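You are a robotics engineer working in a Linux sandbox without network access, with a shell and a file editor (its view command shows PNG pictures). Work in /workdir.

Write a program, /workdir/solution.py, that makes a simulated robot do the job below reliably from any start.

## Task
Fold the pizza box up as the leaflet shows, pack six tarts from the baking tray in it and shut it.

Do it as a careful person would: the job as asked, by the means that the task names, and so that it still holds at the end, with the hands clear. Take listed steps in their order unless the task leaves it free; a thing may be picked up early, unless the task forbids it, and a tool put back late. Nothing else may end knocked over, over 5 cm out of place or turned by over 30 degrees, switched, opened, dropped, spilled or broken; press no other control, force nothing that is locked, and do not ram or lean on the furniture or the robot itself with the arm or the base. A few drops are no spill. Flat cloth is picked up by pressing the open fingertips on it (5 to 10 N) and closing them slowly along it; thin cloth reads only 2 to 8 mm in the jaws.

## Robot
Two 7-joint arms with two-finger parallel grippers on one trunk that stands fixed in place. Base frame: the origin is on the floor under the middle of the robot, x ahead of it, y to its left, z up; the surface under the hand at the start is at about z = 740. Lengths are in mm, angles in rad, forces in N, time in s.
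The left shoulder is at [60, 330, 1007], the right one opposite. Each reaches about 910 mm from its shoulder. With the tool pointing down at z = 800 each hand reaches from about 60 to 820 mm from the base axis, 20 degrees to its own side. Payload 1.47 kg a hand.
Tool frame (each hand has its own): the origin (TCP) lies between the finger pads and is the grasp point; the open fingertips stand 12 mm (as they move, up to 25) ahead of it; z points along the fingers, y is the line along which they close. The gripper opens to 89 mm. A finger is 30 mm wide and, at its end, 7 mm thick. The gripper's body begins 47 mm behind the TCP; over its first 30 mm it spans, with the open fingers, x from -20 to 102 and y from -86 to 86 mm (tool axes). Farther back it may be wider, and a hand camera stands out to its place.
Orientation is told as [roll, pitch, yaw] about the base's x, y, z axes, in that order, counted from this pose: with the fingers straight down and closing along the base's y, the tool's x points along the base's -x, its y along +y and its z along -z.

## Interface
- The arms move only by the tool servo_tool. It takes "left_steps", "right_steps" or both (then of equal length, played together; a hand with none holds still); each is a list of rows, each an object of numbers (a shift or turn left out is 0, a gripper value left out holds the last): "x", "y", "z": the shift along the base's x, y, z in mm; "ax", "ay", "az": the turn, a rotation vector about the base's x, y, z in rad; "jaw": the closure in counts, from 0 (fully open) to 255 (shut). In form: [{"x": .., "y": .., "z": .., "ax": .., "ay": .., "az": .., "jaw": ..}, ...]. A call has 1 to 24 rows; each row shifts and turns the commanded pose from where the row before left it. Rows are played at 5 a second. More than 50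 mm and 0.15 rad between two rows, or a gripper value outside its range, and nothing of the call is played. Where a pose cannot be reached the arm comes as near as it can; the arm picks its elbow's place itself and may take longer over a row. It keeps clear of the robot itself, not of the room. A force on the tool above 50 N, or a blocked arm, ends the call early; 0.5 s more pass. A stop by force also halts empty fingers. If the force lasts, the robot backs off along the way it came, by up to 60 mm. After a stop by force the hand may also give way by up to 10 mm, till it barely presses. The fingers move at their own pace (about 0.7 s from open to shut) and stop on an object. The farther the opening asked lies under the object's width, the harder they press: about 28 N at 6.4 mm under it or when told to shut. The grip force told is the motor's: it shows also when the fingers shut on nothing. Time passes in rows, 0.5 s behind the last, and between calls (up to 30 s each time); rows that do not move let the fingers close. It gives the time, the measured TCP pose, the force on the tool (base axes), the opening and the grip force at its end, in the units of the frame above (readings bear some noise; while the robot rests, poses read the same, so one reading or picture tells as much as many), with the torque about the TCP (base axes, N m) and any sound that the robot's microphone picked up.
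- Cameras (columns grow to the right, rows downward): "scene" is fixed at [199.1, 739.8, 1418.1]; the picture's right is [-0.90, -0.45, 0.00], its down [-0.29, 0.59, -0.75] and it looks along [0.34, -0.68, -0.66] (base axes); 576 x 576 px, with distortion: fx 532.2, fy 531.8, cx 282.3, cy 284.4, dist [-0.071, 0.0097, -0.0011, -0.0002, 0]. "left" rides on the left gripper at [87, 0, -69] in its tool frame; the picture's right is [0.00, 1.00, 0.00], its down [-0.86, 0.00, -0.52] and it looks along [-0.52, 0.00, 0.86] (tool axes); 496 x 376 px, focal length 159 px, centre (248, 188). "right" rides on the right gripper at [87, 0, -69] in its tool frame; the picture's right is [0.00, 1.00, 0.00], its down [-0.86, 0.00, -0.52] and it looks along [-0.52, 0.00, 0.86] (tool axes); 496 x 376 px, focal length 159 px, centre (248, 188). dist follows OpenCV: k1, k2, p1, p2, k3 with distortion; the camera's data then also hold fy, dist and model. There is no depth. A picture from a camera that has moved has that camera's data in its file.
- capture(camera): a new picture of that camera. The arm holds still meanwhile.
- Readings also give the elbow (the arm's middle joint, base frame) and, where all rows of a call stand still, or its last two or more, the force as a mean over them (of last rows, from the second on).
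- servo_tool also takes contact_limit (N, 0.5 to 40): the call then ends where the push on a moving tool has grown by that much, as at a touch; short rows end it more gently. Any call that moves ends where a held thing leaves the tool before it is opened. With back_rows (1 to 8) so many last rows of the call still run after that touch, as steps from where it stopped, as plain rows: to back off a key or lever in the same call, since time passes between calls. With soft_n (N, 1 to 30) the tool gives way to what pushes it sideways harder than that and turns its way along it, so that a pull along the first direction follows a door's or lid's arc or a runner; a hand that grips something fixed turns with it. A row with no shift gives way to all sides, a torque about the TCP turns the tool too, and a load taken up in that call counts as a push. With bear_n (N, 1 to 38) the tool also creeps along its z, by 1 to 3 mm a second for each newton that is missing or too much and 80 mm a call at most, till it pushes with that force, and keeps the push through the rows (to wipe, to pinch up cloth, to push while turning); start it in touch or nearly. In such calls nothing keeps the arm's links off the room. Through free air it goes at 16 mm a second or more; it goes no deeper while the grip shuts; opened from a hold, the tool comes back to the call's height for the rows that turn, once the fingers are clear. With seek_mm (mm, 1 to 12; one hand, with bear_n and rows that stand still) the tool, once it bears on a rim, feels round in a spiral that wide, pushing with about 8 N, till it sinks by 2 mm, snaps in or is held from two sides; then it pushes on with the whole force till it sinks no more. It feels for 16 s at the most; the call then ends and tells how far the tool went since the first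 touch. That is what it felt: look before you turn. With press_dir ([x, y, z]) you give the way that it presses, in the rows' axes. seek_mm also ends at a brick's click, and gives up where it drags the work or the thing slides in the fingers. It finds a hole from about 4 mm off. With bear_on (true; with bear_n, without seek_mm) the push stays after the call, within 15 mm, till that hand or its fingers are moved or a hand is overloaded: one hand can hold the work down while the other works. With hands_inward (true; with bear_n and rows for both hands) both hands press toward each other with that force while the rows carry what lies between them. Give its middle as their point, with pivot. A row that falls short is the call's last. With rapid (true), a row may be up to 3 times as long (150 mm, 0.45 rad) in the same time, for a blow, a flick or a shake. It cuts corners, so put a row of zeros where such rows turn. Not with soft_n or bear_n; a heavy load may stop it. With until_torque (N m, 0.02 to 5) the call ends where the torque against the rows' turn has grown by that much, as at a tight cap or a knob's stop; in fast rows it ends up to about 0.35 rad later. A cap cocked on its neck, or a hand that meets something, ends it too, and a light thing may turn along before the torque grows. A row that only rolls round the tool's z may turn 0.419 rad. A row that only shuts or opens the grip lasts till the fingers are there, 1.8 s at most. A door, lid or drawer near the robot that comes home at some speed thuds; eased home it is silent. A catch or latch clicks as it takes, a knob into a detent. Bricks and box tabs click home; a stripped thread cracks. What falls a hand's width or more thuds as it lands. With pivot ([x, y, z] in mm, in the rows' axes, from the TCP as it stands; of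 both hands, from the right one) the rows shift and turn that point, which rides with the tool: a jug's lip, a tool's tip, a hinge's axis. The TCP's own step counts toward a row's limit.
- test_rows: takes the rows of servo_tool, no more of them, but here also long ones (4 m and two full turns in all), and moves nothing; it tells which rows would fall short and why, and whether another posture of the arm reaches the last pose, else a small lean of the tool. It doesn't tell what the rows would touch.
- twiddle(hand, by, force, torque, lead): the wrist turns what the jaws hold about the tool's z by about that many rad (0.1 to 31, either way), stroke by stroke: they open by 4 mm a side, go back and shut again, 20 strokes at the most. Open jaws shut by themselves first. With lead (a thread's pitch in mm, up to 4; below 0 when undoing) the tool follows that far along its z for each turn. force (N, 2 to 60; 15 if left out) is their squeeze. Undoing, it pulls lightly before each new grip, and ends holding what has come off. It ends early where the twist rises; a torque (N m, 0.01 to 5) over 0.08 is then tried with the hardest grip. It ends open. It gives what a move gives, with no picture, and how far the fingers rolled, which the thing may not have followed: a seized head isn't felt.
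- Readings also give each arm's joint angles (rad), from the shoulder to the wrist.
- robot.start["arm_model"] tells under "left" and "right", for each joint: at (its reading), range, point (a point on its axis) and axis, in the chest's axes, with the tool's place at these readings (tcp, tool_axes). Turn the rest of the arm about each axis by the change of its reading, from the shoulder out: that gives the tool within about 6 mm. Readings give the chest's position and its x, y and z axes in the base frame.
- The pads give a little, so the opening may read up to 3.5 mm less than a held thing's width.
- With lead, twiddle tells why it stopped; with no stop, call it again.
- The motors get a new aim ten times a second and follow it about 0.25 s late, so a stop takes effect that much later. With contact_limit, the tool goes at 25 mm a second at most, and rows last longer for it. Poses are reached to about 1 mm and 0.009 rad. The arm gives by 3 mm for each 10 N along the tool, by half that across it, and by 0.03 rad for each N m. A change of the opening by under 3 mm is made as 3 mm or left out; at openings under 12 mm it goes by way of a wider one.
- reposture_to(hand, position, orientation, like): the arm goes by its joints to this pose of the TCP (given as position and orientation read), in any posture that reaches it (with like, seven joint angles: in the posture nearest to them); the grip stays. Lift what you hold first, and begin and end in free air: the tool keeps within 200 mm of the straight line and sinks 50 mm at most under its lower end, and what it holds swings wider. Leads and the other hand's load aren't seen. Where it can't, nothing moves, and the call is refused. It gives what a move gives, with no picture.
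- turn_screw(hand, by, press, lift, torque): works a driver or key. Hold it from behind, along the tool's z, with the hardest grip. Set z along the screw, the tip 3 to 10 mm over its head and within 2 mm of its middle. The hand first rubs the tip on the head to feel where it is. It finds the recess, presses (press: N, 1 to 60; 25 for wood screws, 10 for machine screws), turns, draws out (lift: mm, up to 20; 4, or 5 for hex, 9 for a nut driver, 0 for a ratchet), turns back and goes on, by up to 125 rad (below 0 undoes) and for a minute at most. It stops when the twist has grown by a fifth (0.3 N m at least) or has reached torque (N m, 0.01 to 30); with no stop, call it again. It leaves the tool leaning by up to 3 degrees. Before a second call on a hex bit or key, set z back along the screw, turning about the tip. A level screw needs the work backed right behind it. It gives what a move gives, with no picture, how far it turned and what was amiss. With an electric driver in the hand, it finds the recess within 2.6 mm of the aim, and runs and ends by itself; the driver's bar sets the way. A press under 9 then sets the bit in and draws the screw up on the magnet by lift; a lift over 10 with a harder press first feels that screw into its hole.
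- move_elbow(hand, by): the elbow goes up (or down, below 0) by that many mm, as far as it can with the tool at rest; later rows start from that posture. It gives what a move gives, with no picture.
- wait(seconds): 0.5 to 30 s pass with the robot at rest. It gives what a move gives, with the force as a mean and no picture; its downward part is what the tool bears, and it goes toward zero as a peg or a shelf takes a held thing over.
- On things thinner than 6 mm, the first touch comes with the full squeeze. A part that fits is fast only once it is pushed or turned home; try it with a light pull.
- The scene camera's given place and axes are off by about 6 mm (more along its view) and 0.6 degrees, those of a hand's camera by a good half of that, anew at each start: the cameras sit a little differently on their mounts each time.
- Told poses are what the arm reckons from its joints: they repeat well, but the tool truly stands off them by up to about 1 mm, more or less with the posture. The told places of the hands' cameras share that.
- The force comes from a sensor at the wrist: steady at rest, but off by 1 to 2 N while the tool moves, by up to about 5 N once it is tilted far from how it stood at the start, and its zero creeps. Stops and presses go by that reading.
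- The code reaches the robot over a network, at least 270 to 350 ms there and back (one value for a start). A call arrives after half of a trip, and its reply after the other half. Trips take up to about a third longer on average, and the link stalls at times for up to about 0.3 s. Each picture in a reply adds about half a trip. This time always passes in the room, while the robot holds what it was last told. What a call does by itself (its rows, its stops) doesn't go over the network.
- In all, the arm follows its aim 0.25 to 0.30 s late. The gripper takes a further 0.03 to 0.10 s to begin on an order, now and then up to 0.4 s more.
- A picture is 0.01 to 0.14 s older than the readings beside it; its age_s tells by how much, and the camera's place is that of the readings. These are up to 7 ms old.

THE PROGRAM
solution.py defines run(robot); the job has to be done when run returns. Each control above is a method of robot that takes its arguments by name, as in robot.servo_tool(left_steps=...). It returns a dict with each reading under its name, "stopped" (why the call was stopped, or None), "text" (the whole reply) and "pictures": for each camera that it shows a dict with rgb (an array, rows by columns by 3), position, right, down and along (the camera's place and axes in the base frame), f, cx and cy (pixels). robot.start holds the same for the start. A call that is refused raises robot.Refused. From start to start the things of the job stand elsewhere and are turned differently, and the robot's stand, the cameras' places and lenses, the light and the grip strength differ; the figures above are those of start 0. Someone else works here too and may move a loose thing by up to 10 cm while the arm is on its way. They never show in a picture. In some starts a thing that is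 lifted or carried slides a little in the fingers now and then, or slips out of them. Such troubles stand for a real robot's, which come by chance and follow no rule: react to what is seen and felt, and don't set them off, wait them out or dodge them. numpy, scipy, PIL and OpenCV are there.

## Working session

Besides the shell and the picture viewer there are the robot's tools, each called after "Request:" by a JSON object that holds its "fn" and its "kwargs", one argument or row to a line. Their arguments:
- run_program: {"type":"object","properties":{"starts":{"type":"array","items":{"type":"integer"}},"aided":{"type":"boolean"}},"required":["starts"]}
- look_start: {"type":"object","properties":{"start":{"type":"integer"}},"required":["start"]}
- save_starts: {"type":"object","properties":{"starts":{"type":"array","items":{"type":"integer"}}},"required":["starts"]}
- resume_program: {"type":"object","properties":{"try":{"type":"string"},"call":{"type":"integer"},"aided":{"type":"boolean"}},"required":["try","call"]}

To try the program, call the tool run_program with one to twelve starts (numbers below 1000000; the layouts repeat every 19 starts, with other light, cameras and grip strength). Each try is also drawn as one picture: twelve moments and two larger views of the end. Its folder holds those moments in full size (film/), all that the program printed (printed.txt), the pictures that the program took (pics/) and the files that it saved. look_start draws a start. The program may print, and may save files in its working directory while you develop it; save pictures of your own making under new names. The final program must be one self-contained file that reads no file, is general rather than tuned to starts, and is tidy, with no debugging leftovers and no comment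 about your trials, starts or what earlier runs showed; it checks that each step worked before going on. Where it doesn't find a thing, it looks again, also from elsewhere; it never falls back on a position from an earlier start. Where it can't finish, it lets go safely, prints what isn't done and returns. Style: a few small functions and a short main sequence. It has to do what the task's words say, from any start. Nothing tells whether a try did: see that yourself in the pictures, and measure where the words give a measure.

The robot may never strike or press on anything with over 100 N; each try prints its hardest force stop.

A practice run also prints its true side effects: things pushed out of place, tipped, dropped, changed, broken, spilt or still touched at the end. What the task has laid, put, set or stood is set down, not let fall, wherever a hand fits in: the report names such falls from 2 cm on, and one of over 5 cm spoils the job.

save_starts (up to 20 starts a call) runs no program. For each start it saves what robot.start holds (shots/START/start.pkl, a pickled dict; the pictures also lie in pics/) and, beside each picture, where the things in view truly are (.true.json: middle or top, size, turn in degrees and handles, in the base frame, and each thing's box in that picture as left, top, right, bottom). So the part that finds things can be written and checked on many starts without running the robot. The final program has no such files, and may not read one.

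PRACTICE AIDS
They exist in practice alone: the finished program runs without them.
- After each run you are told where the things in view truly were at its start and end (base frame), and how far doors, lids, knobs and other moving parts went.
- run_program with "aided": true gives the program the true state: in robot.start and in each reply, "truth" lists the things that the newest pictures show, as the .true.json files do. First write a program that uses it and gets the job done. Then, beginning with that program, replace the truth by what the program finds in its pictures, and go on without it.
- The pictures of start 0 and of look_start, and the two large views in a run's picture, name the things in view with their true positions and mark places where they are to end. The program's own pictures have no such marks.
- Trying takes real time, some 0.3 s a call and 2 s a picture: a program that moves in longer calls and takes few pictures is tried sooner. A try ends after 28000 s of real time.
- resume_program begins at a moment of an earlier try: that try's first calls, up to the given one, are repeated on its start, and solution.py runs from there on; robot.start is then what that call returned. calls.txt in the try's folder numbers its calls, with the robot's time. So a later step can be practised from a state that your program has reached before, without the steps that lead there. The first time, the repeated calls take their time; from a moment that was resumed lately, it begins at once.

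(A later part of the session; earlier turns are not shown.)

```bash
cd /workdir && cat src/f_lid.py; cat dev.py; cat mk sm lg
```

```text
# --------------------------------------------------------------------- the lid, wings and flap

WALL_MIDDLE = -98.0      # the v of the double front wall's middle


def with_front_at(box, x, y, yaw):
    return replace(box, x=x + WALL_MIDDLE * sin(yaw), y=y - WALL_MIDDLE * cos(yaw), yaw=yaw)


def grip_front(job):
    """Take the box by its front wall with the right hand."""
    arms = job.arms
    for _ in attempts("the front wall cannot be gripped", 4):
        if job.holder == "right":
            return
        box = job.measure("right")
        grip = Pose(box.at(0, WALL_MIDDLE, 14 + tip_length(9)), box.facing(180), 40.0)
        arms.settle("right", grip.shifted(UP * 50))
        if arms.go("right", grip, touch=6, step=10):
            arms.go("right", grip.opened(0), count=4)
        if 6 < arms.width("right") < 13:
            job.holder = "right"
        else:
            release_front(job)


def release_front(job):
    job.holder = None
    job.arms.go("right", job.arms.aim["right"].opened(40), count=3)
    job.arms.go("right", job.arms.aim["right"].shifted(UP * 70), step=25)


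def carrying(job, target):
    """The pose of the right hand that brings the box it holds to target."""
    grip, box = job.arms.aim["right"], job.box
    rotation = target.axes @ box.axes.T
    return Pose(target.at(0, 0) + rotation @ (grip.tcp - box.at(0, 0)), rotation @ grip.axes, 0.0)


def carry(job, x, y, yaw):
    grip_front(job)
    target = with_front_at(job.box, x, y, yaw)
    job.arms.go("right", carrying(job, target), step=15, count=int(abs(yaw - job.box.yaw) / 2) + 1)
    job.box = target


def tip_box(job, tilt):
    for angle in np.linspace(job.box.tilt, tilt, 6)[1:]:
        target = replace(job.box, tilt=angle)
        job.arms.go("right", carrying(job, target), count=2)
        job.box = target


def lid_place(job):
    return 535.0, max(160.0, tray_edge(job) + 75)


def pinching(box, name, u, v, slant, opening, back=0.0):
    """The left hand's jaws round a panel, tips at (u, v), pointing to the front but for slant."""
    axes = box.panel(name)[0] @ turn("z", slant) @ attitude(180, -90)
    return Pose(box.on(name, u, v) - axes[:, 2] * (tip_length(CARD) + back), axes, opening)


def pinch(job, grip):
    """Shut the left hand's jaws at this pose. True if they hold card."""
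    job.arms.go("left", grip.opened(0), count=5)
    return 1.5 < job.arms.width("left") < 6


def raise_lid(job):
    """Tip the box so that the flap comes off the table, pinch the flap and swing the back wall up."""
    arms = job.arms

    def at_flap(box, opening=0.0, back=0.0):
        return pinching(box, "flap", 0, FLAP_EDGE - 20, 0, opening, back)

    def swing(back, lid, tilt):
        target = replace(job.box, tilt=tilt).folded({"back": back, "lid": lid})
        arms.move({"left": [at_flap(target)], "right": [carrying(job, target)]}, count=4)
        job.box = target

    arms.go("left", tip_at(job.box.at(0, 200, 260), job.box.facing(180)))
    carry(job, *lid_place(job), 25)
    for _ in attempts("the back wall does not stay raised", 4):
        box = job.measure("left", "back")
        if box.fold("back") > 22:
            return
        tip_box(job, 15)
        job.box = job.box.folded({"back": box.fold("back") - 3, "lid": -2.0})
        arms.go("left", Pose(box.at(0, 450, 220), box.facing(180, -45), 80), at_flap(job.box, 80, 60))
        arms.settle("left", at_flap(job.box, 80))
        if not pinch(job, at_flap(job.box)):
            arms.go("left", at_flap(job.box, 80), at_flap(job.box, 80, 60), count=4)
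            tip_box(job, 0)
            continue
        for stage in ((5, 3, 10), (13, 5, 5), (20, 8, 0), (35, 8, 0), (50, 8, 0), (65, 8, 0), (80, 8, 0), (90, 8, 0)):
            swing(*stage)
        arms.wait(6)
        arms.go("left", *[at_flap(job.box.folded({"back": back, "lid": lid}))
                          for back, lid in ((80, 6), (70, 4), (60, 2), (48, 0))], count=2)
        job.box = job.box.folded({"back": 48.0, "lid": 0.0})
        arms.go("left", at_flap(job.box, 60), at_flap(job.box, 60, 60), count=4)
        job.box = job.box.folded({"back": 35.0, "lid": 4.0})


class Bend(NamedTuple):
    """How a wing or the flap is folded."""
    name: object
    grip: tuple          # u, v and slant of the pinch
    top: float           # bent to this angle for `dwell` seconds, it will rest at `rest`
    dwell: float
    rest: float
    yaws: tuple          # the box is turned meanwhile, which keeps the left arm within its reach


BENDS = (Bend(("wing", FAR), (118.4, 275, -70), 146, 8, 86, (46, 30)),
         Bend(("wing", NEAR), (-119.4, 290, 60), 146, 8, 86, (-10, -2)),
         Bend("flap", (0, FLAP_EDGE - 18, 0), 115, 0.5, 60, (25, 25)))


def bend_panel(job, bend):
    """Pinch a panel, bend it over and let it go at the angle at which it will rest."""
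    arms, first, now = job.arms, job.box, job.box.fold(bend.name)
    x, y, _ = first.at(0, WALL_MIDDLE)

    def swing(start, end):
        boxes = [with_front_at(first, x, y, first.yaw + np.interp(angle, (now, bend.top), (0, np.diff(bend.yaws)[0])))
                 .folded({bend.name: angle}) for angle in np.linspace(start, end, int(abs(end - start) / 6) + 2)]
        arms.move({"left": [pinching(box, bend.name, *bend.grip, 0) for box in boxes],
                   "right": [carrying(job, box) for box in boxes]})
        job.box = boxes[-1]

    def at(opening, back=0.0):
        return pinching(job.box, bend.name, *bend.grip, opening, back)

    arms.go("left", at(70, 35).shifted(UP * 90), step=30)
    arms.settle("left", at(70, 35), at(70), step=25)
    if pinch(job, at(70)):
        swing(now, bend.top)
        arms.wait(bend.dwell)
        swing(bend.top, bend.rest)
    arms.go("left", at(30), count=3)
    arms.go("left", at(30, 100), step=25)


def fold_wings_and_flap(job):
    for bend in BENDS:
        for _ in attempts("a wing or the flap does not stay folded", 4):
            if job.box.fold(bend.name) > bend.rest - 12:
                break
            carry(job, *lid_place(job), bend.yaws[0])
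            job.measure("left", "back", bend.name)
            bend_panel(job, bend)
            job.measure("left", "back", bend.name)


def set_by_tray(job):
    carry(job, 440, tray_edge(job) + 40, 0)
    release_front(job)


# ------------------------------------------------------------------------------------ tarts

SLOTS = [(56, 50), (-56, 50), (0, 30), (56, -25), (-56, -25), (0, -45)]
AROUND, HOLDING, LETTING_GO = 70.0, 44.5, 60.0      # the jaws' openings at a tart
CARRIED = 55.0           # a tart lifted so high clears the walls


def tart_axes(*places):
    """Fingers down, leaning away from the robot as far as it takes to reach all these places."""
    for lean in (0, 8, 16, 24, 32):
        axes = attitude(180, 0, -lean)
        wrists = [at_tart(place, axes, 75, AROUND).tcp - WRIST * axes[:, 2] for place in places]
        if all(np.linalg.norm(wrist - SHOULDER["right"]) < REACH for wrist in wrists):
            break
    return axes


def at_tart(place, axes, height, opening):
    """The pose that has a tart between the jaws, when it is so high above this place on the tray."""
    tips = 8 + FINGER * abs(axes[2, 0])
    centre = np.r_[place[:2], TABLE + 18 + height]
    return Pose(centre + axes[:, 2] * ((18 - tips) / -axes[2, 2] - tip_length(TART)), axes, opening)


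def finger_room(box, tart, others, twist):
    """How clear the open fingers stay of the other tarts and the walls, with the hand turned so."""
    corners = [tart + turn("z", twist) @ [x, y, 0] for x in (-FINGER, 0, FINGER) for y in (-39, 39)]
    gaps = [np.linalg.norm((corner - other)[:2]) - TART / 2 - 4 for corner in corners for other in others]
    walls = [abs(np.abs((corner - box.at(0, 0)) @ box.axes)[:2].max() - HALF_U) - 18 for corner in corners]
    return min(gaps + walls)


def choose_tart(job, tarts):
    """The tart that is easiest to take, and the turn of the hand for it."""
    def ease(choice):
        tart, twist = choice
        others = [other for other in tarts if other is not tart] + [job.box.at(*slot) for slot in job.packed]
        return min(finger_room(job.box, tart, others, twist), 5) - abs(twist) / 30 - tart[0] / 1000

    return max(((tart, twist) for tart in tarts for twist in range(-75, 76, 15)), key=ease)


def holds_tart(arms):
    return 38 < arms.width("right") < 54 and arms.squeeze("right") > 0.9


def take_tart(job, tart, axes):
    """Follow a tart down by eye, take it gently and lift it. True if the jaws were shut on it."""
    arms = job.arms
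    for height in (75, 28):
        arms.go("right", *[at_tart(tart, axes, height, AROUND)] * 2, step=30)
        seen = [found for found in find_tarts(job.view("right"), tart, 60) if near(found, [tart], 22)]
        if not seen:
            return False
        tart = seen[0]
    if not arms.go("right", at_tart(tart, axes, 25, AROUND), at_tart(tart, axes, 0, AROUND), step=4, touch=2.5):
        return False
    job.source = at_tart(tart, axes, 0, HOLDING)
    arms.go("right", job.source, count=4)
    if not holds_tart(arms):
        arms.go("right", job.source.opened(AROUND), count=3)
        return False
    arms.go("right", job.source.shifted(UP * CARRIED), step=15)
    return True


def set_tart(job, slots, axes):
    """Set the tart down in the first of these slots that is clear; note it if it was not lost on the way."""
    arms = job.arms
    for slot in slots:
        goal = job.box.at(*slot)
        arms.go("right", *[at_tart(goal, axes, height, HOLDING) for height in (CARRIED, 28)], step=25)
        arms.go("right", at_tart(goal, axes, -3, HOLDING), step=5, touch=3)
        if arms.pose("right").tcp[2] < at_tart(goal, axes, 11, HOLDING).tcp[2] or not holds_tart(arms):
            job.packed += [slot] * holds_tart(arms)
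            arms.go("right", arms.aim["right"].opened(LETTING_GO), count=3)
            return
        arms.go("right", at_tart(goal, axes, CARRIED, HOLDING), step=15)
    raise Trouble("there is no room for a tart")


def check_box(job):
    """Look into the box, strike empty slots off the list and return the tarts that lie astray in it."""
    box = job.measure("right")
    inside = [tart for tart in find_tarts(job.view("right"), box.at(0, 0), 130) if box.holds(tart)]
    job.packed = [slot for slot in job.packed if near(box.at(*slot), inside, 16)]
    return [tart for tart in inside if not near(tart, [box.at(*slot) for slot in job.packed], 16)]


def pack_tarts(job):
    arms = job.arms
    arms.go("left", Pose(job.box.at(-50, 330, 300), job.box.facing(180, -30), SLACK))
    for _ in attempts("not all six tarts are packed", 18):
        pose = arms.aim["right"]
        arms.go("right", pose.shifted(UP * max(0, TABLE + 110 - pose.tcp[2])), step=25)
        astray = check_box(job)
        free = [slot for slot in SLOTS if slot not in job.packed]
        if not free:
            return
        tarts = astray or survey(job, len(free))
        if tarts:
            tart, twist = choose_tart(job, tarts)
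            axes = tart_axes(tart, job.box.at(*free[0]))
            if take_tart(job, tart, turn("z", twist) @ axes):
                set_tart(job, free, axes)


# ---------------------------------------------------------------------------------- shutting

def pushing_lid(box, back, lid, reach, lean, opening=0.0):
    """The left hand's front finger on the lid's outside, `reach` from the lid's crease."""
    box = box.folded({"back": back, "lid": lid})
    axes, inward = box.facing(180, -lean), box.panel("lid")[0][:, 2]
    corners = [(0, 0, 0), (0, 7, 0), (0, 13, -5)] + [(0, -7, 0)] * (opening == 0)
    proud = max(inward @ axes @ corner for corner in corners)
    return tip_at(box.on("lid", 0, LID_CREASE + reach, -CARD / 2 - proud), axes, opening, opening / 2)


def shut_lid(job):
    arms = job.arms
    box = job.measure("right")

    def tucking(v, height):
        return tip_at(box.at(0, v, height), box.facing(180, 45), 60, 30)

    arms.land("right", tip_at(box.at(0, -94, RIM + 5), box.facing(180, 45), 0), 12, 40)

    behind = -box.panel("lid")[0][:, 2]
    back, lid = box.fold("back"), box.fold("lid")
    arms.go("left", Pose(box.at(0, 400, 260), box.facing(180, -40), 0),
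            pushing_lid(box, back, lid, 185, 55).shifted(behind * 40),
            pushing_lid(box, back, lid, 172, 55).shifted(behind * 12))
    arms.go("left", *[pushing_lid(box, *stage) for stage in (
        (42, 6, 170, 55), (55, 9, 165, 48), (70, 13, 155, 40), (85, 18, 145, 32), (90, 28, 130, 26),
        (90, 36, 120, 22), (90, 42, 110, 20), (90, 48, 100, 20), (90, 54, 90, 20), (90, 60, 82, 20))], count=3)
    arms.go("left", *[pushing_lid(box, 90, 60, 80, 20, opening) for opening in range(15, 86, 7)])
    arms.go("left", pushing_lid(box, 90, 65, 79, 20, 85), count=3)
    rest = arms.pose("right").opened(0)
    arms.go("right", rest.shifted(box.way(0, -3, 3)), rest.shifted(box.way(0, -45, 15)), count=3)
    arms.move({"right": [tucking(-135, 88)], "left": [pushing_lid(box, 90, 75, 79, 20, 85)]}, count=5)
    arms.go("right", *[tucking(v, height) for v, height in ((-108, 83), (-101, 79), (-94, 77), (-88, 75),
                                                            (-82, 75), (-77, 75))], count=3)
    for lid, v, height in ((78, -79, 67), (81, -81, 60), (84, -83, 57)):
        arms.move({"right": [tucking(v, height)], "left": [pushing_lid(box, 90, lid, 78, 20, 85)]}, count=3)
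    arms.go("right", tucking(-100, 58), tucking(-130, 75), count=3)
    arms.go("left", *[pushing_lid(box, 90, lid, 77, 16, 85) for lid in (86, 89, 91, 93)], count=3)
    arms.wait(3)
    leave = pushing_lid(box, 90, 90, 70, 16, 85)
    arms.go("left", leave.shifted(UP * 10), leave.shifted(UP * 100), count=3)
    arms.go("right", tucking(-200, 150))
    job.box = box.folded({"back": 88.0, "lid": 92.0, "flap": 86.0})
    job.measure("left", "lid")


# ------------------------------------------------------------------------------------- the job

def put_back(job):
    """Set the tart in the right hand down where it was taken."""
    arms, source = job.arms, job.source
    here = arms.pose("right").opened(HOLDING)
    high = source.shifted(UP * CARRIED)
    arms.go("right", here._replace(tcp=np.r_[here.tcp[:2], high.tcp[2]]), high, step=20)
    arms.go("right", source, step=5, touch=3)
    arms.go("right", arms.aim["right"].opened(LETTING_GO), count=3)


def let_go(job):
    """Free both hands from whatever they were doing, the one that holds the box last."""
    arms = job.arms
    for hand in sorted(HANDS, key=lambda hand: hand == job.holder):
        with suppress(Trouble, job.robot.Refused):
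            if hand == "right" and job.box and job.box.tilt:
                tip_box(job, 0)
            if hand == "right" and job.source and holds_tart(arms):
                put_back(job)
        with suppress(Trouble, job.robot.Refused):
            pose = arms.pose(hand).shifted(UP * 2)
            if 1.5 < pose.opening < 15 and arms.squeeze(hand) > 10:
                pose = pose.opened(30)
            back = pose.shifted(-90 * pose.axes[:, 2])
            arms.go(hand, pose, count=4)
            arms.go(hand, back, back.shifted(UP * max(0, TABLE + 200 - back.tcp[2])), step=25)
    job.holder = None
    job.box = job.box and replace(job.box, tilt=0.0)


def persist(job, step):
    """Do a step, and begin it anew with free hands where it fails. True once it has worked."""
    for _ in range(3):
        try:
            step(job)
            return True
        except (Trouble, job.robot.Refused) as trouble:
            print("Letting go:", trouble)
            let_go(job)
    return False


STEPS = (("bring the blank into reach", bring_blank), ("fold the sides up", fold_sides),
         ("fold the ears in", fold_ears), ("fold and lock the front wall", fold_front),
         ("raise the back wall", raise_lid), ("fold the wings and the flap", fold_wings_and_flap),
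         ("set the box by the tray", set_by_tray), ("pack the tarts", pack_tarts), ("shut the lid", shut_lid))


def run(robot):
    job = Job(robot)
    for number, (_, step) in enumerate(STEPS):
        if not persist(job, step):
            print("Not done:", ", ".join(name for name, _ in STEPS[number:]))
            return
    print("The box is folded, packed with six tarts and shut.")

# ======================================================================= development harness
import pickle as _pk, glob as _glob, builtins as _bi, traceback as _tb, time as _time
np.set_printoptions(precision=1,suppress=True,linewidth=200)
_LOG=open('log.txt','w')
def log(*a): _bi.print(*a,file=_LOG); _LOG.flush()
def print(*a): log('PRINT',*a); _bi.print(*[str(x)[:100] for x in a])
_SHORT={'left side':'LS','right side':'RS','left front ear':'LF','right front ear':'RF','left back ear':'LB','right back ear':'RB','front wall':'FW','wall top':'WT','inner wall':'IW','back wall':'BW','lid':'LID','left lid wing':'LW','right lid wing':'RW','lid flap':'FL','':'box'}
def tru(r): return {_SHORT.get(t['name'][10:],t['name'][10:]):t for t in r.get('truth',[]) if 'pizza' in t['name']}
class Rec:
    def __init__(s,robot,n=0): s.robot=robot; s.start=robot.start; s.n=n; s.Refused=robot.Refused; s.seen={}; s.truth=robot.start; s.pics=0
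    def angs(s,r):
        T=tru(r); o=''
        new={k:round(t['now']) for k,t in T.items() if 'now' in t}
        for t in r.get('truth',[]):
            if t['name']=='tart':
                c=np.array(t['centre']); K=s.__dict__.setdefault('tarts',[])
                if not any(np.linalg.norm(c-k)<3 and abs(t['tilt']-tl)<8 for k,tl in K): K.append((c,t['tilt'])); o+=' T(%d,%d,%d%s)'%(*c,' t%d'%t['tilt'] if t['tilt']>4 else '')
        if 'box' in T: new['box']='%d,%d,%d,y%d,t%d'%(*T['box']['centre'],T['box']['yaw'],T['box']['tilt'])
        o+=' '+' '.join('%s=%s'%(k,v) for k,v in sorted(new.items()) if (v!=s.seen.get(k,0) if k=='box' else abs(v-s.seen.get(k,0))>=2))
        for k,v in new.items():
            if k=='box' or abs(v-s.seen.get(k,0))>=2: s.seen[k]=v
        return o
    def __getattr__(s,name):
        def f(**kw):
            r=getattr(s.robot,name)(**kw); s.n+=1
            if 'truth' in r: s.truth=r
            o='%d %s'%(s.n,name.replace('servo_tool','').replace('capture','cap '+kw.get('camera','')))
            for h in HANDS:
                if h+'_steps' in kw and name=='servo_tool':
                    o+=' %s %d,%d,%d F%s w%.1f'%(h[0].upper(),*r[h+'_position'],','.join('%.0f'%(x+0) if abs(x)>=.5 else '0' for x in r[h+'_wrist_force']),r[h+'_width'])
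                    if 40<r[h+'_width']<54: o+=' g%.1f'%r[h+'_gripper_force']
                    if SHOWQ: o+=' q '+' '.join('%.1f'%q for q in r[h+'_joint angles'])
            if name=='capture': _pk.dump((r['pictures'][kw['camera']],r.get('truth')),open('cap%03d.pkl'%s.n,'wb')) if KEEP else 0
            log(o,(r.get('stopped') or '').replace('stopped in ','STOP ').replace(' hand','').replace('the ','')[:48],r.get('heard') or '',s.angs(r))
            return r
        return f
SHOWQ=False; KEEP=True
RESUME=None; STOP=None
def _state(job): return dict(cameras={h:(c.mount,c.card) for h,c in job.cameras.items()},box=job.box and (job.box.x,job.box.y,job.box.yaw,job.box.tilt,job.box.folds),aim={h:tuple(p) for h,p in job.arms.aim.items()},now={k:v for k,v in job.arms.now.items() if k!='pictures'},model=job.arms.model,rest={k:(tuple(v) if isinstance(v,Pose) else v) for k,v in job.__dict__.items() if k not in('robot','arms','cameras','box')})
def _bs(b): return '%.1f,%.1f,y%.1f '%(b.x,b.y,b.yaw)
_measure=Job.measure
def _m(job,hand,*cr,**kw):
    _pk.dump((_state(job),hand,cr),open('meas%03d.pkl'%job.robot.n,'wb'))
    b=_measure(job,hand,*cr,**kw); T=tru(job.robot.truth); e=''
    if 'box' in T: e='err %.1f %.1f %.1f'%(b.x-T['box']['centre'][0],b.y-T['box']['centre'][1],b.yaw-T['box']['yaw'])
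    log('   MEAS',hand,_bs(b),e,' '.join('%s=%.0f'%(c,b.fold(c)) for c in cr),'q%.2f'%_Q[-1]); return b
Job.measure=_m
_fit=fit; _Q=[0]
def fit(*a,**k):
    r=_fit(*a,**k); _Q.append(r[1])
    if k.get('cameras'): log('   CAL',_bs(r[0]),'q%.2f'%r[1],[c.mount for c in k['cameras']])
    return r
def run(robot):
    first=0
    if RESUME:
        st=_pk.load(open(_glob.glob('/workdir/runs/%s/step%d.pkl'%RESUME)[0],'rb')); first=RESUME[1]
        rec=Rec(robot,st['n']); job=Job.__new__(Job); job.robot=rec; job.__dict__.update({k:(Pose(*v) if isinstance(v,tuple) else v) for k,v in st['rest'].items()})
        job.arms=Arms.__new__(Arms); job.arms.__dict__.update(robot=rec,now=st['now'],model=st['model'],aim={h:Pose(*p) for h,p in st['aim'].items()},heard='')
        job.cameras={h:Camera(*c) for h,c in st['cameras'].items()}; job.box=Box(*st['box'])
    else: rec=Rec(robot); job=Job(rec)
    try:
        for i,(what,step) in list(enumerate(STEPS))[first:STOP]:
            _pk.dump(dict(_state(job),n=rec.n),open('step%d.pkl'%i,'wb')); log('=== STEP',i,what,'call',rec.n)
            if not persist(job,step): raise Trouble('gave up')
        _pk.dump(dict(_state(job),n=rec.n),open("step%d.pkl"%(i+1),"wb")); log("=== DONE",rec.n,rec.seen)
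    except Exception as e:
        log('=== FAIL',''.join(_tb.format_exc().splitlines(True)[-7:])); 
        for c in ('left','right','scene'): rec.capture(camera=c)
#!/bin/bash
# mk [python lines appended]
cd /workdir; cat src/*.py dev.py > solution.py; for l in "$@"; do echo "$l" >> solution.py; done; python3 -c "import ast;ast.parse(open('solution.py').read())"
#!/bin/bash
# sm [run] : summary of all starts of a run
r=${1:-$(ls /workdir/runs | tail -1 | cut -c1-3)}
for d in $(ls -d /workdir/runs/${r}_*); do echo "## $d $(grep -o '=== STEP [0-9].*call [0-9]*' $d/log.txt | awk '{printf "%s@%s ",$3,$NF}')"; grep -E 'PRINT|=== (FAIL|DONE)|passed its|Error|blocked' $d/log.txt | cut -c1-${W:-150}; done
#!/bin/bash
# lg [run prefix|-] [start] : print log
d=$(ls -d /workdir/runs/${1/-/}*_start${2:-*} | tail -1); echo $d; cut -c1-${W:-175} $d/log.txt
```

```bash
cd /workdir && ./mk && df -h . | tail -1
```

```text
/dev/vda        252G  3.3G   78G   5% /
```

Request:
{"fn": "run_program", "kwargs": {
  "starts": [1,2,3,4,5,8],
  "aided": true
}}

```text
start 1: the program ran to its end; ended at 989 s after 432 calls; force stops 0; side effects: none; picture: runs/081_start1/film.png
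truly, at the start (base frame, mm): pizza box middle [528.0, 202.0, 741.0], turned 25.0 degrees; tart middle [549.0, -77.0, 754.0], turned -155.0 degrees; pizza box inside top [527.0, 203.0, 743.0], turned 25.0 degrees; tart middle [551.0, -160.0, 754.0], turned -98.0 degrees; tart middle [467.0, -161.0, 754.0], turned 148.0 degrees; tart middle [635.0, -158.0, 754.0], turned 16.0 degrees; tart middle [465.0, -78.0, 754.0], turned 91.0 degrees; tart middle [633.0, -75.0, 754.0], turned -41.0 degrees; pizza box left side middle [420.0, 151.0, 741.0], turned to 0.0 degrees (shut 90.0, open 0.0); baking tray middle [550.0, -118.0, 744.0], turned 91.0 degrees; pizza box left back ear middle [367.0, 262.0, 741.0], turned to 0.0 degrees (shut 90.0, open 0.0); pizza box left front ear middle [475.0, 36.0, 741.0], turned to -0.0 degrees (shut 90.0, open 0.0); pizza box back wall middle [474.0, 314.0, 741.0], turned to -0.0 degrees (shut 90.0, open 0.0); pizza box front wall middle [581.0, 90.0, 741.0], turned to -0.0 degrees (shut 90.0, open 0.0); rinse arm middle [605.0, -310.0, 762.0], turned 0.0 degrees; pizza box wall top middle [592.0, 66.0, 741.0], turned to 0.0 degrees (shut 90.0, open 0.0)
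truly, at the end (base frame, mm): pizza box inside top [438.0, 103.0, 743.0], turned 0.0 degrees; pizza box wall top middle [437.0, 3.0, 786.0], turned to 92.4 degrees (shut 90.0, open 0.0); pizza box front wall middle [437.0, -1.0, 764.0], turned to 89.4 degrees (shut 90.0, open 0.0); pizza box inner wall middle [437.0, 7.0, 764.0], turned to 86.7 degrees (shut 90.0, open 0.0); baking tray middle [550.0, -118.0, 744.0], turned 91.0 degrees; pizza box lid middle [438.0, 108.0, 783.0], turned to 94.6 degrees (shut 90.0, open 0.0); pizza box back wall middle [438.0, 204.0, 764.0], turned to 87.3 degrees (shut 90.0, open 0.0); pizza box right side middle [534.0, 101.0, 764.0], turned to 90.0 degrees (shut 90.0, open 0.0); pizza box left side middle [341.0, 102.0, 764.0], turned to 90.0 degrees (shut 90.0, open 0.0); pizza box right lid wing middle [531.0, 106.0, 765.0], turned to 87.7 degrees (shut 90.0, open 0.0); pizza box left lid wing middle [345.0, 106.0, 765.0], turned to 87.7 degrees (shut 90.0, open 0.0)
truly, parts that move: pizza box left side turns from 90 (shut) to 0 (open) degrees: 0 at the start, 0 to 152.5 on the way, 90 at the end; pizza box left back ear turns from 90 (shut) to 0 (open) degrees: 0 at the start, -51.8 to 150.8 on the way, 89.4 at the end; pizza box left front ear turns from 90 (shut) to 0 (open) degrees: -0 at the start, -51.8 to 151.5 on the way, 89.6 at the end; pizza box back wall turns from 90 (shut) to 0 (open) degrees: -0 at the start, -2.4 to 90.5 on the way, 87.3 at the end; pizza box front wall turns from 90 (shut) to 0 (open) degrees: -0 at the start, -0 to 90.7 on the way, 89.4 at the end; pizza box wall top turns from 90 (shut) to 0 (open) degrees: 0 at the start, 0 to 98.5 on the way, 92.4 at the end; pizza box inner wall turns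 from 90 (shut) to 0 (open) degrees: 0 at the start, 0 to 110.2 on the way, 86.7 at the end; pizza box lid turns from 90 (shut) to 0 (open) degrees: 0 at the start, -1.4 to 94.6 on the way, 94.6 at the end

start 2: the program ran to its end; ended at 889 s after 385 calls; force stops 0; side effects: none; picture: runs/081_start2/film.png
truly, at the start (base frame, mm): pizza box middle [503.0, 220.0, 741.0], turned 5.0 degrees; tart middle [573.0, -72.0, 754.0], turned -152.0 degrees; pizza box inside top [503.0, 222.0, 743.0], turned 5.0 degrees; tart middle [662.0, -150.0, 754.0], turned 19.0 degrees; tart middle [579.0, -155.0, 754.0], turned -95.0 degrees; tart middle [657.0, -67.0, 754.0], turned -38.0 degrees; tart middle [489.0, -78.0, 754.0], turned 94.0 degrees; tart middle [495.0, -161.0, 754.0], turned 151.0 degrees; pizza box left side middle [384.0, 211.0, 741.0], turned to 0.0 degrees (shut 90.0, open 0.0); pizza box left front ear middle [394.0, 85.0, 741.0], turned to -0.0 degrees (shut 90.0, open 0.0); pizza box front wall middle [513.0, 96.0, 741.0], turned to -0.0 degrees (shut 90.0, open 0.0); pizza box wall top middle [515.0, 71.0, 741.0], turned to 0.0 degrees (shut 90.0, open 0.0); pizza box inner wall middle [517.0, 45.0, 741.0], turned to 0.0 degrees (shut 90.0, open 0.0); pizza box left back ear middle [375.0, 334.0, 741.0], turned to 0.0 degrees (shut 90.0, open 0.0); pizza box back wall middle [493.0, 344.0, 741.0], turned to -0.0 degrees (shut 90.0, open 0.0); pizza box right side middle [622.0, 230.0, 741.0], turned to 0.0 degrees (shut 90.0, open 0.0)
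truly, at the end (base frame, mm): pizza box inside top [438.0, 116.0, 743.0], turned -1.0 degrees; pizza box wall top middle [437.0, 15.0, 786.0], turned to 92.2 degrees (shut 90.0, open 0.0); pizza box front wall middle [437.0, 12.0, 764.0], turned to 89.4 degrees (shut 90.0, open 0.0); pizza box inner wall middle [438.0, 19.0, 764.0], turned to 86.9 degrees (shut 90.0, open 0.0); pizza box lid flap middle [438.0, 24.0, 762.0], turned to 85.0 degrees (shut 90.0, open 0.0); baking tray middle [576.0, -114.0, 744.0], turned 94.0 degrees; pizza box lid middle [438.0, 121.0, 783.0], turned to 94.6 degrees (shut 90.0, open 0.0); pizza box back wall middle [439.0, 217.0, 764.0], turned to 87.3 degrees (shut 90.0, open 0.0); pizza box right side middle [535.0, 113.0, 764.0], turned to 90.1 degrees (shut 90.0, open 0.0); pizza box right lid wing middle [531.0, 118.0, 766.0], turned to 87.7 degrees (shut 90.0, open 0.0); pizza box left side middle [342.0, 115.0, 764.0], turned to 90.1 degrees (shut 90.0, open 0.0); pizza box left lid wing middle [346.0, 119.0, 766.0], turned to 87.7 degrees (shut 90.0, open 0.0)
truly, parts that move: pizza box left side turns from 90 (shut) to 0 (open) degrees: 0 at the start, 0 to 151.5 on the way, 90.1 at the end; pizza box left front ear turns from 90 (shut) to 0 (open) degrees: -0 at the start, -48.3 to 150.2 on the way, 89.6 at the end; pizza box front wall turns from 90 (shut) to 0 (open) degrees: -0 at the start, -0 to 90.7 on the way, 89.4 at the end; pizza box wall top turns from 90 (shut) to 0 (open) degrees: 0 at the start, 0 to 98.5 on the way, 92.2 at the end; pizza box inner wall turns from 90 (shut) to 0 (open) degrees: 0 at the start, 0 to 109.6 on the way, 86.9 at the end; pizza box left back ear turns from 90 (shut) to 0 (open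) degrees: 0 at the start, -48.2 to 150.6 on the way, 89.4 at the end; pizza box back wall turns from 90 (shut) to 0 (open) degrees: -0 at the start, -2.4 to 90.5 on the way, 87.3 at the end; pizza box right side turns from 90 (shut) to 0 (open) degrees: 0 at the start, 0 to 159.1 on the way, 90.1 at the end

start 3: the program ran to its end; ended at 832 s after 375 calls; force stops 0; side effects: none; picture: runs/081_start3/film.png
truly, at the start (base frame, mm): pizza box middle [647.0, 189.0, 741.0], turned 1.0 degrees; tart middle [578.0, -125.0, 754.0], turned -154.0 degrees; pizza box inside top [647.0, 191.0, 743.0], turned 1.0 degrees; tart middle [497.0, -211.0, 754.0], turned 149.0 degrees; tart middle [662.0, -122.0, 754.0], turned -40.0 degrees; tart middle [494.0, -128.0, 754.0], turned 92.0 degrees; tart middle [581.0, -208.0, 754.0], turned -97.0 degrees; tart middle [664.0, -205.0, 754.0], turned 17.0 degrees; pizza box left side middle [527.0, 187.0, 741.0], turned to 0.0 degrees (shut 90.0, open 0.0); pizza box left front ear middle [529.0, 61.0, 741.0], turned to -0.0 degrees (shut 90.0, open 0.0); pizza box left back ear middle [526.0, 311.0, 741.0], turned to 0.0 degrees (shut 90.0, open 0.0); pizza box front wall middle [648.0, 65.0, 741.0], turned to -0.0 degrees (shut 90.0, open 0.0); pizza box wall top middle [649.0, 39.0, 741.0], turned to 0.0 degrees (shut 90.0, open 0.0); pizza box inner wall middle [649.0, 14.0, 741.0], turned to 0.0 degrees (shut 90.0, open 0.0); baking tray middle [579.0, -167.0, 744.0], turned 92.0 degrees; pizza box back wall middle [645.0, 313.0, 741.0], turned to -0.0 degrees (shut 90.0, open 0.0)
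truly, at the end (base frame, mm): pizza box inside top [438.0, 64.0, 743.0], turned 0.0 degrees; pizza box wall top middle [438.0, -37.0, 786.0], turned to 92.0 degrees (shut 90.0, open 0.0); pizza box front wall middle [438.0, -40.0, 764.0], turned to 89.4 degrees (shut 90.0, open 0.0); pizza box inner wall middle [438.0, -33.0, 764.0], turned to 87.0 degrees (shut 90.0, open 0.0); baking tray middle [579.0, -167.0, 744.0], turned 92.0 degrees; pizza box lid middle [438.0, 69.0, 783.0], turned to 94.4 degrees (shut 90.0, open 0.0); pizza box back wall middle [438.0, 165.0, 764.0], turned to 87.6 degrees (shut 90.0, open 0.0); pizza box right side middle [535.0, 62.0, 764.0], turned to 90.0 degrees (shut 90.0, open 0.0); pizza box left side middle [342.0, 62.0, 764.0], turned to 90.0 degrees (shut 90.0, open 0.0); pizza box right lid wing middle [531.0, 66.0, 765.0], turned to 87.7 degrees (shut 90.0, open 0.0); pizza box left lid wing middle [346.0, 66.0, 765.0], turned to 87.7 degrees (shut 90.0, open 0.0); rinse arm middle [655.0, -360.0, 762.0], turned 0.0 degrees; wash arm middle [655.0, -435.0, 764.0], turned 0.0 degrees
truly, parts that move: pizza box left side turns from 90 (shut) to 0 (open) degrees: 0 at the start, 0 to 153.5 on the way, 90 at the end; pizza box left front ear turns from 90 (shut) to 0 (open) degrees: -0 at the start, -55.5 to 151.5 on the way, 89.6 at the end; pizza box left back ear turns from 90 (shut) to 0 (open) degrees: 0 at the start, -55.5 to 150.4 on the way, 89.4 at the end; pizza box front wall turns from 90 (shut) to 0 (open) degrees: -0 at the start, -0 to 90.7 on the way, 89.4 at the end; pizza box wall top turns from 90 (shut) to 0 (open) degrees: 0 at the start, 0 to 98.5 on the way, 92 at the end; pizza box inner wall turns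 from 90 (shut) to 0 (open) degrees: 0 at the start, 0 to 109.6 on the way, 87 at the end; pizza box back wall turns from 90 (shut) to 0 (open) degrees: -0 at the start, -2.4 to 90.6 on the way, 87.6 at the end; pizza box lid turns from 90 (shut) to 0 (open) degrees: 0 at the start, -2.8 to 94.4 on the way, 94.4 at the end

start 4: the program ran to its end; ended at 964 s after 437 calls; force stops 1, the hardest at 50 N; side effects: none; picture: runs/081_start4/film.png
truly, at the start (base frame, mm): pizza box middle [428.0, 122.0, 741.0], turned 25.0 degrees; tart middle [534.0, -142.0, 754.0], turned 80.0 degrees; pizza box inside top [428.0, 123.0, 743.0], turned 25.0 degrees; tart middle [601.0, -238.0, 754.0], turned -109.0 degrees; tart middle [699.0, -172.0, 754.0], turned -52.0 degrees; tart middle [616.0, -157.0, 754.0], turned -166.0 degrees; tart middle [684.0, -253.0, 754.0], turned 5.0 degrees; tart middle [519.0, -223.0, 754.0], turned 137.0 degrees; pizza box right side middle [536.0, 172.0, 741.0], turned to 0.0 degrees (shut 90.0, open 0.0); pizza box back wall middle [376.0, 234.0, 741.0], turned to -0.0 degrees (shut 90.0, open 0.0); pizza box left side middle [320.0, 71.0, 741.0], turned to 0.0 degrees (shut 90.0, open 0.0); pizza box right back ear middle [484.0, 284.0, 741.0], turned to 0.0 degrees (shut 90.0, open 0.0); pizza box front wall middle [481.0, 9.0, 741.0], turned to -0.0 degrees (shut 90.0, open 0.0); pizza box left back ear middle [268.0, 183.0, 741.0], turned to 0.0 degrees (shut 90.0, open 0.0); pizza box wall top middle [492.0, -14.0, 741.0], turned to 0.0 degrees (shut 90.0, open 0.0); pizza box right front ear middle [590.0, 57.0, 741.0], turned to -0.0 degrees (shut 90.0, open 0.0)
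truly, at the end (base frame, mm): pizza box inside top [437.0, 43.0, 743.0], turned 0.0 degrees; pizza box wall top middle [437.0, -57.0, 786.0], turned to 92.3 degrees (shut 90.0, open 0.0); pizza box front wall middle [437.0, -61.0, 764.0], turned to 89.4 degrees (shut 90.0, open 0.0); pizza box inner wall middle [437.0, -53.0, 764.0], turned to 86.9 degrees (shut 90.0, open 0.0); pizza box lid middle [437.0, 48.0, 783.0], turned to 94.6 degrees (shut 90.0, open 0.0); pizza box back wall middle [437.0, 144.0, 764.0], turned to 87.3 degrees (shut 90.0, open 0.0); baking tray middle [609.0, -198.0, 744.0], turned 80.0 degrees; pizza box right side middle [534.0, 41.0, 764.0], turned to 90.0 degrees (shut 90.0, open 0.0); pizza box right lid wing middle [530.0, 46.0, 765.0], turned to 87.7 degrees (shut 90.0, open 0.0); pizza box left side middle [341.0, 41.0, 764.0], turned to 90.1 degrees (shut 90.0, open 0.0); pizza box left lid wing middle [344.0, 46.0, 765.0], turned to 87.7 degrees (shut 90.0, open 0.0); rinse arm middle [605.0, -410.0, 762.0], turned 0.0 degrees; wash arm middle [605.0, -485.0, 764.0], turned 0.0 degrees
truly, parts that move: pizza box right side turns from 90 (shut) to 0 (open) degrees: 0 at the start, -0.1 to 158.9 on the way, 90 at the end; pizza box back wall turns from 90 (shut) to 0 (open) degrees: -0 at the start, -2.4 to 90.6 on the way, 87.3 at the end; pizza box left side turns from 90 (shut) to 0 (open) degrees: 0 at the start, 0 to 153.1 on the way, 90.1 at the end; pizza box right back ear turns from 90 (shut) to 0 (open) degrees: 0 at the start, -72.8 to 154.3 on the way, 89.4 at the end; pizza box front wall turns from 90 (shut) to 0 (open) degrees: -0 at the start, -0 to 90.7 on the way, 89.4 at the end; pizza box left back ear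 turns from 90 (shut) to 0 (open) degrees: 0 at the start, -53.8 to 150.2 on the way, 89.4 at the end; pizza box wall top turns from 90 (shut) to 0 (open) degrees: 0 at the start, 0 to 98.4 on the way, 92.3 at the end; pizza box right front ear turns from 90 (shut) to 0 (open) degrees: -0 at the start, -72.8 to 151.8 on the way, 89.6 at the end
Letting go: a move was stopped: stopped in row 12 (right hand): the force on the tool passed its limit at 50 N (

start 5: the program ran to its end; ended at 978 s after 428 calls; force stops 0; side effects: none; picture: runs/081_start5/film.png
truly, at the start (base frame, mm): pizza box middle [607.0, 254.0, 741.0], turned 11.0 degrees; tart middle [660.0, -112.0, 754.0], turned -98.0 degrees; pizza box inside top [606.0, 256.0, 743.0], turned 11.0 degrees; tart middle [744.0, -111.0, 754.0], turned 16.0 degrees; tart middle [658.0, -29.0, 754.0], turned -155.0 degrees; tart middle [574.0, -31.0, 754.0], turned 91.0 degrees; tart middle [576.0, -114.0, 754.0], turned 148.0 degrees; tart middle [742.0, -28.0, 754.0], turned -41.0 degrees; pizza box left side middle [490.0, 231.0, 741.0], turned to 0.0 degrees (shut 90.0, open 0.0); pizza box left back ear middle [466.0, 352.0, 741.0], turned to 0.0 degrees (shut 90.0, open 0.0); pizza box back wall middle [583.0, 376.0, 741.0], turned to -0.0 degrees (shut 90.0, open 0.0); pizza box left front ear middle [514.0, 107.0, 741.0], turned to -0.0 degrees (shut 90.0, open 0.0); pizza box left lid wing middle [451.0, 475.0, 741.0], turned to 0.0 degrees (shut 90.0, open 0.0); pizza box front wall middle [631.0, 132.0, 741.0], turned to -0.0 degrees (shut 90.0, open 0.0); pizza box wall top middle [636.0, 107.0, 741.0], turned to 0.0 degrees (shut 90.0, open 0.0); pizza box lid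 middle [560.0, 493.0, 741.0], turned to 0.0 degrees (shut 90.0, open 0.0)
truly, at the end (base frame, mm): pizza box inside top [437.0, 156.0, 743.0], turned 0.0 degrees; pizza box wall top middle [437.0, 55.0, 786.0], turned to 92.2 degrees (shut 90.0, open 0.0); pizza box front wall middle [437.0, 52.0, 764.0], turned to 89.4 degrees (shut 90.0, open 0.0); pizza box inner wall middle [437.0, 59.0, 764.0], turned to 86.9 degrees (shut 90.0, open 0.0); pizza box lid middle [437.0, 161.0, 783.0], turned to 94.6 degrees (shut 90.0, open 0.0); pizza box back wall middle [437.0, 257.0, 764.0], turned to 87.3 degrees (shut 90.0, open 0.0); pizza box right side middle [533.0, 154.0, 764.0], turned to 90.1 degrees (shut 90.0, open 0.0); pizza box right lid wing middle [530.0, 158.0, 766.0], turned to 87.7 degrees (shut 90.0, open 0.0); pizza box left side middle [340.0, 154.0, 764.0], turned to 90.1 degrees (shut 90.0, open 0.0); pizza box left lid wing middle [344.0, 159.0, 766.0], turned to 87.7 degrees (shut 90.0, open 0.0); baking tray middle [659.0, -71.0, 744.0], turned 91.0 degrees; rinse arm middle [655.0, -260.0, 762.0], turned 0.0 degrees; wash arm middle [655.0, -335.0, 764.0], turned 0.0 degrees
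truly, parts that move: pizza box left side turns from 90 (shut) to 0 (open) degrees: 0 at the start, 0 to 154 on the way, 90.1 at the end; pizza box left back ear turns from 90 (shut) to 0 (open) degrees: 0 at the start, -57.2 to 151.8 on the way, 89.4 at the end; pizza box back wall turns from 90 (shut) to 0 (open) degrees: -0 at the start, -2.4 to 90.6 on the way, 87.3 at the end; pizza box left front ear turns from 90 (shut) to 0 (open) degrees: -0 at the start, -57.2 to 151 on the way, 89.6 at the end; pizza box left lid wing turns from 90 (shut) to 0 (open) degrees: 0 at the start, -1.5 to 144.6 on the way, 87.7 at the end; pizza box front wall turns from 90 (shut) to 0 (open) degrees: -0 at the start, -0 to 90.7 on the way, 89.4 at the end; pizza box wall top turns from 90 (shut) to 0 (open) degrees: 0 at the start, 0 to 98.5 on the way, 92.2 at the end; pizza box lid turns from 90 (shut) to 0 (open) degrees: 0 at the start, -1.4 to 94.6 on the way, 94.6 at the end

start 8: the program ran to its end; ended at 138 s after 66 calls; force stops 0; side effects: none; picture: runs/081_start8/film.png
truly, at the start (base frame, mm): pizza box middle [637.0, 188.0, 741.0], turned -27.0 degrees; tart middle [541.0, -202.0, 754.0], turned 144.0 degrees; pizza box inside top [638.0, 190.0, 743.0], turned -27.0 degrees; tart middle [624.0, -206.0, 754.0], turned -102.0 degrees; tart middle [708.0, -210.0, 754.0], turned 12.0 degrees; tart middle [545.0, -119.0, 754.0], turned 87.0 degrees; tart middle [628.0, -123.0, 754.0], turned -159.0 degrees; tart middle [712.0, -127.0, 754.0], turned -45.0 degrees; pizza box left front ear middle [474.0, 129.0, 741.0], turned to -0.0 degrees (shut 90.0, open 0.0); pizza box inner wall middle [557.0, 32.0, 741.0], turned to 0.0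 degrees (shut 90.0, open 0.0); pizza box wall top middle [569.0, 54.0, 741.0], turned to 0.0 degrees (shut 90.0, open 0.0); pizza box front wall middle [581.0, 77.0, 741.0], turned to -0.0 degrees (shut 90.0, open 0.0); pizza box left side middle [531.0, 242.0, 741.0], turned to 0.0 degrees (shut 90.0, open 0.0); pizza box right front ear middle [685.0, 21.0, 741.0], turned to -0.0 degrees (shut 90.0, open 0.0); baking tray middle [626.0, -164.0, 744.0], turned 87.0 degrees; rinse arm middle [655.0, -360.0, 762.0], turned 0.0 degrees
truly, at the end (base frame, mm): pizza box middle [416.0, 233.0, 741.0], turned -36.0 degrees; tart middle [541.0, -202.0, 754.0], turned 144.0 degrees; pizza box inside top [417.0, 235.0, 743.0], turned -36.0 degrees; tart middle [624.0, -206.0, 754.0], turned -102.0 degrees; tart middle [708.0, -210.0, 754.0], turned 12.0 degrees; tart middle [545.0, -119.0, 754.0], turned 87.0 degrees; tart middle [628.0, -123.0, 754.0], turned -159.0 degrees; tart middle [712.0, -127.0, 754.0], turned -45.0 degrees; pizza box left side middle [320.0, 303.0, 742.0], turned to 0.2 degrees (shut 90.0, open 0.0); pizza box left front ear middle [246.0, 200.0, 742.0], turned to -0.0 degrees (shut 90.0, open 0.0); pizza box front wall middle [344.0, 133.0, 742.0], turned to 0.1 degrees (shut 90.0, open 0.0); pizza box wall top middle [328.0, 112.0, 742.0], turned to 0.0 degrees (shut 90.0, open 0.0); pizza box left back ear middle [393.0, 403.0, 742.0], turned to 0.2 degrees (shut 90.0, open 0.0); pizza box inner wall middle [313.0, 91.0, 742.0], turned to 0.0 degrees (shut 90.0, open 0.0); pizza box back wall middle [489.0, 334.0, 741.0], turned to -0.0 degrees (shut 90.0, open 0.0); pizza box right side middle [513.0, 163.0, 742.0], turned to 0.2 degrees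 (shut 90.0, open 0.0)
truly, parts that move: pizza box left front ear turns from 90 (shut) to 0 (open) degrees: -0 at the start, -0 to -0 on the way, -0 at the end; pizza box inner wall turns from 90 (shut) to 0 (open) degrees: 0 at the start, 0 to 0 on the way, 0 at the end; pizza box wall top turns from 90 (shut) to 0 (open) degrees: 0 at the start, 0 to 0 on the way, 0 at the end; pizza box front wall turns from 90 (shut) to 0 (open) degrees: -0 at the start, -0 to 0.1 on the way, 0.1 at the end; pizza box left side turns from 90 (shut) to 0 (open) degrees: 0 at the start, 0 to 0.2 on the way, 0.2 at the end; pizza box right front ear turns from 90 (shut) to 0 (open) degrees: -0 at the start, -0 to -0 on the way, -0 at the end; pizza box back wall turns from 90 (shut) to 0 (open) degrees: -0 at the start, -0 to -0 on the way, -0 at the end; pizza box left back ear turns from 90 (shut) to 0 (open) degrees: 0 at the start, 0 to 0.2 on the way, 0.2 at the end
Letting go: the left hand does not reach its place
Letting go: the left hand does not reach its place
Letting go: the left hand does not reach its place
```

```bash
cd /workdir && ./sm 081 && ./lg 081 8 | tail -60
```

```text
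## /workdir/runs/081_start1 0@0 1@57 2@103 3@148 4@184 5@214 6@255 7@258 8@408 
=== DONE 432 {'box': '438,101,741,y0,t0', 'LS': 89, 'LB': 90, 'LF': 91, 'RS': 90, 'RB': 90, 'RF': 90, 'IW': 86, 'WT': 92, 'FW': 89, 'BW': 86, 'LID': 9
## /workdir/runs/081_start2 0@0 1@32 2@77 3@130 4@167 5@197 6@238 7@241 8@361 
=== DONE 385 {'box': '438,114,741,y-1,t0', 'LS': 90, 'LB': 90, 'LF': 90, 'RS': 90, 'RB': 89, 'RF': 90, 'IW': 86, 'WT': 92, 'FW': 89, 'BW': 87, 'LID': 
## /workdir/runs/081_start3 0@0 1@31 2@76 3@121 4@157 5@187 6@228 7@231 8@351 
=== DONE 375 {'box': '438,62,741,y0,t0', 'LS': 89, 'LB': 90, 'LF': 91, 'RS': 90, 'RB': 90, 'RF': 90, 'IW': 86, 'WT': 92, 'FW': 89, 'BW': 88, 'LID': 94
## /workdir/runs/081_start4 0@0 1@64 2@119 3@172 4@208 5@238 6@279 7@282 8@413 
70  R 488,98,771 F0,-1,2 w7.9 STOP row 12 (right): force on tool passed its li   box=486,153,741,y-12,t0
PRINT Letting go: a move was stopped: stopped in row 12 (right hand): the force on the tool passed its limit at 50 N (the readings are from after the 
=== DONE 437 {'box': '437,41,741,y0,t0', 'LS': 90, 'LB': 90, 'LF': 90, 'RS': 89, 'RB': 90, 'RF': 90, 'IW': 86, 'WT': 92, 'FW': 89, 'BW': 86, 'LID': 95
## /workdir/runs/081_start5 0@0 1@52 2@109 3@162 4@199 5@229 6@270 7@273 8@404 
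=== DONE 428 {'box': '437,154,741,y0,t0', 'LS': 90, 'LB': 89, 'LF': 90, 'RS': 90, 'RB': 90, 'RF': 90, 'IW': 86, 'WT': 92, 'FW': 89, 'BW': 86, 'LID': 9
## /workdir/runs/081_start8 0@0 
PRINT Letting go: the left hand does not reach its place
PRINT Letting go: the left hand does not reach its place
PRINT Letting go: the left hand does not reach its place
=== FAIL Traceback (most recent call last):
22 cap left    
   MEAS left 442.6,229.4,y-34.7  err 2.6 -2.6 0.3  q0.66
23  L 461,250,776 F0,0,0 w8.9    
24  L 460,250,770 F0,-1,5 w8.9    box=440,232,741,y-35,t0
25  L 403,234,768 F1,0,2 w9.2    box=417,233,741,y-36,t0
26  L 403,234,793 F0,0,0 w8.9    box=416,233,741,y-36,t0
27  L 446,347,889 F0,0,0 w8.9    
28 cap left    
   MEAS left 418.6,230.0,y-35.5  err 2.6 -3.0 0.5  q0.49
29  L 252,267,812 F0,0,0 w8.9    
PRINT Letting go: the left hand does not reach its place
30  L 253,267,815 F0,0,0 w8.9    
31  L 254,267,940 F0,0,0 w8.9    
32  R 431,-299,1002 F0,0,0 w8.9    
33  R 431,-299,1091 F0,0,0 w8.9    
34 cap left    
   CAL 417.7,231.0,y-35.5  q0.93 [array([-0.2, -3.4,  5.8, -0. , -0.2, -0.1])]
35  L 253,267,940 F0,0,0 w8.9    
36  R 431,-299,999 F0,0,0 w8.9    
37  R 569,-190,970 F0,0,0 w8.9    
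38 cap right    
39  R 579,-109,970 F0,0,0 w8.9    
40 cap right    
41  R 431,-299,1000 F1,0,0 w8.9    
42  L 461,360,890 F0,0,0 w8.9    
43 cap left    
   MEAS left 418.1,232.4,y-35.8  err 2.1 -0.6 0.2  q0.63
44  L 260,274,816 F0,0,0 w8.9    
PRINT Letting go: the left hand does not reach its place
45  L 260,274,818 F0,0,0 w8.9    
46  L 259,274,939 F-0,0,0 w8.9    
47  R 432,-299,1002 F0,-1,0 w8.9    
48  R 432,-298,1092 F0,0,0 w8.9    
49 cap left    
   CAL 418.0,230.8,y-35.4  q0.89 [array([-0.2, -3.4,  5.9,  0. , -0.2, -0.1])]
50  L 259,274,939 F0,0,0 w8.9    
51  R 431,-299,999 F0,-1,0 w8.9    
52  R 570,-190,969 F0,0,0 w8.9    
53 cap right    
54  R 579,-110,969 F0,0,0 w8.9    
55 cap right    
56  R 431,-300,1000 F0,0,0 w8.9    
57  L 460,360,890 F-0,0,0 w8.9    
58 cap left    
   MEAS left 418.3,231.8,y-35.8  err 2.3 -1.2 0.2  q0.68
59  L 258,274,814 F0,0,0 w8.9    
PRINT Letting go: the left hand does not reach its place
60  L 258,274,816 F0,0,0 w8.9    
61  L 259,273,940 F0,0,0 w8.9    
62  R 433,-298,1001 F0,0,0 w8.9    
63  R 433,-298,1091 F0,0,0 w8.9    
=== FAIL Traceback (most recent call last):
  File "solution.py", line 1428, in run
    if not persist(job,step): raise Trouble('gave up')
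                              ^^^^^^^^^^^^^^^^^^^^^^^^
<run_path>.Trouble: gave up

64 cap left    
65 cap right    
66 cap scene    
```

```bash
cd /workdir && ./lg 081 4 | grep -n -B22 -A14 'PRINT' | cut -c1-170
```

```text
63-53  L 495,170,792 F0,0,0 w9.1    
64-54  L 470,286,889 F0,0,0 w9.1    
65-55 cap left    
66-   MEAS left 482.9,152.7,y-12.6  err -3.1 -1.3 -0.6  q0.89
67-56  L 516,298,870 F0,0,0 w9.1 R 453,24,869 F0,0,0 w9.6    
68-57 cap left    
69-58 cap right    
70-59  L 496,302,870 F0,0,0 w9.6 R 433,28,869 F0,0,0 w9.6    
71-60 cap left    
72-61 cap right    
73-62  L 515,298,870 F0,0,0 w9.1 R 453,24,869 F0,0,0 w9.6    
74-63 cap left    
75-64 cap right    
76-   CAL 486.6,153.4,y-12.6  q0.88 [array([-0.6, -2.5, -1.3, -0.1,  0.3,  0. ]), array([  0.1,   1.4, -10.1,   0. ,   0.2,  -0. ])]
77-=== STEP 1 fold the sides up call 64
78-65  L 512,361,896 F0,0,0 w9.1    
79-66  R 422,53,888 F0,0,0 w9.6    
80-67 cap right    
81-   MEAS right 486.4,153.4,y-12.6  err 0.4 -0.6 -0.6  q0.95
82-68  R 488,97,850 F0,0,0 w9.6    
83-69  R 488,97,775 F0,0,0 w9.6    
84-70  R 488,98,771 F0,-1,2 w7.9 STOP row 12 (right): force on tool passed its li   box=486,153,741,y-12,t0
85:PRINT Letting go: a move was stopped: stopped in row 12 (right hand): the force on the tool passed its limit at 50 N (the readings are from after the stop); the comman
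86-71  L 512,361,898 F0,0,0 w9.1    
87-72  L 512,361,988 F0,0,0 w9.1    
88-73  R 486,99,772 F0,0,0 w7.9    
89-74  R 471,35,939 F0,0,0 w7.9    
90-75  L 512,362,894 F0,0,0 w9.1    
91-76  R 422,54,890 F0,0,0 w7.9    
92-77 cap right    
93-   MEAS right 486.5,152.9,y-12.7  err 0.5 -0.1 -0.7  q0.95
94-78  R 488,99,851 F-1,0,-1 w7.9    
95-79  R 488,98,776 F0,0,0 w7.9    
96-80  R 489,98,770 F3,1,23 w7.9    
97-81  R 488,98,770 F1,1,30 w7.9    
98-82  L 475,288,890 F0,0,0 w9.1    
99-83 cap left    
```

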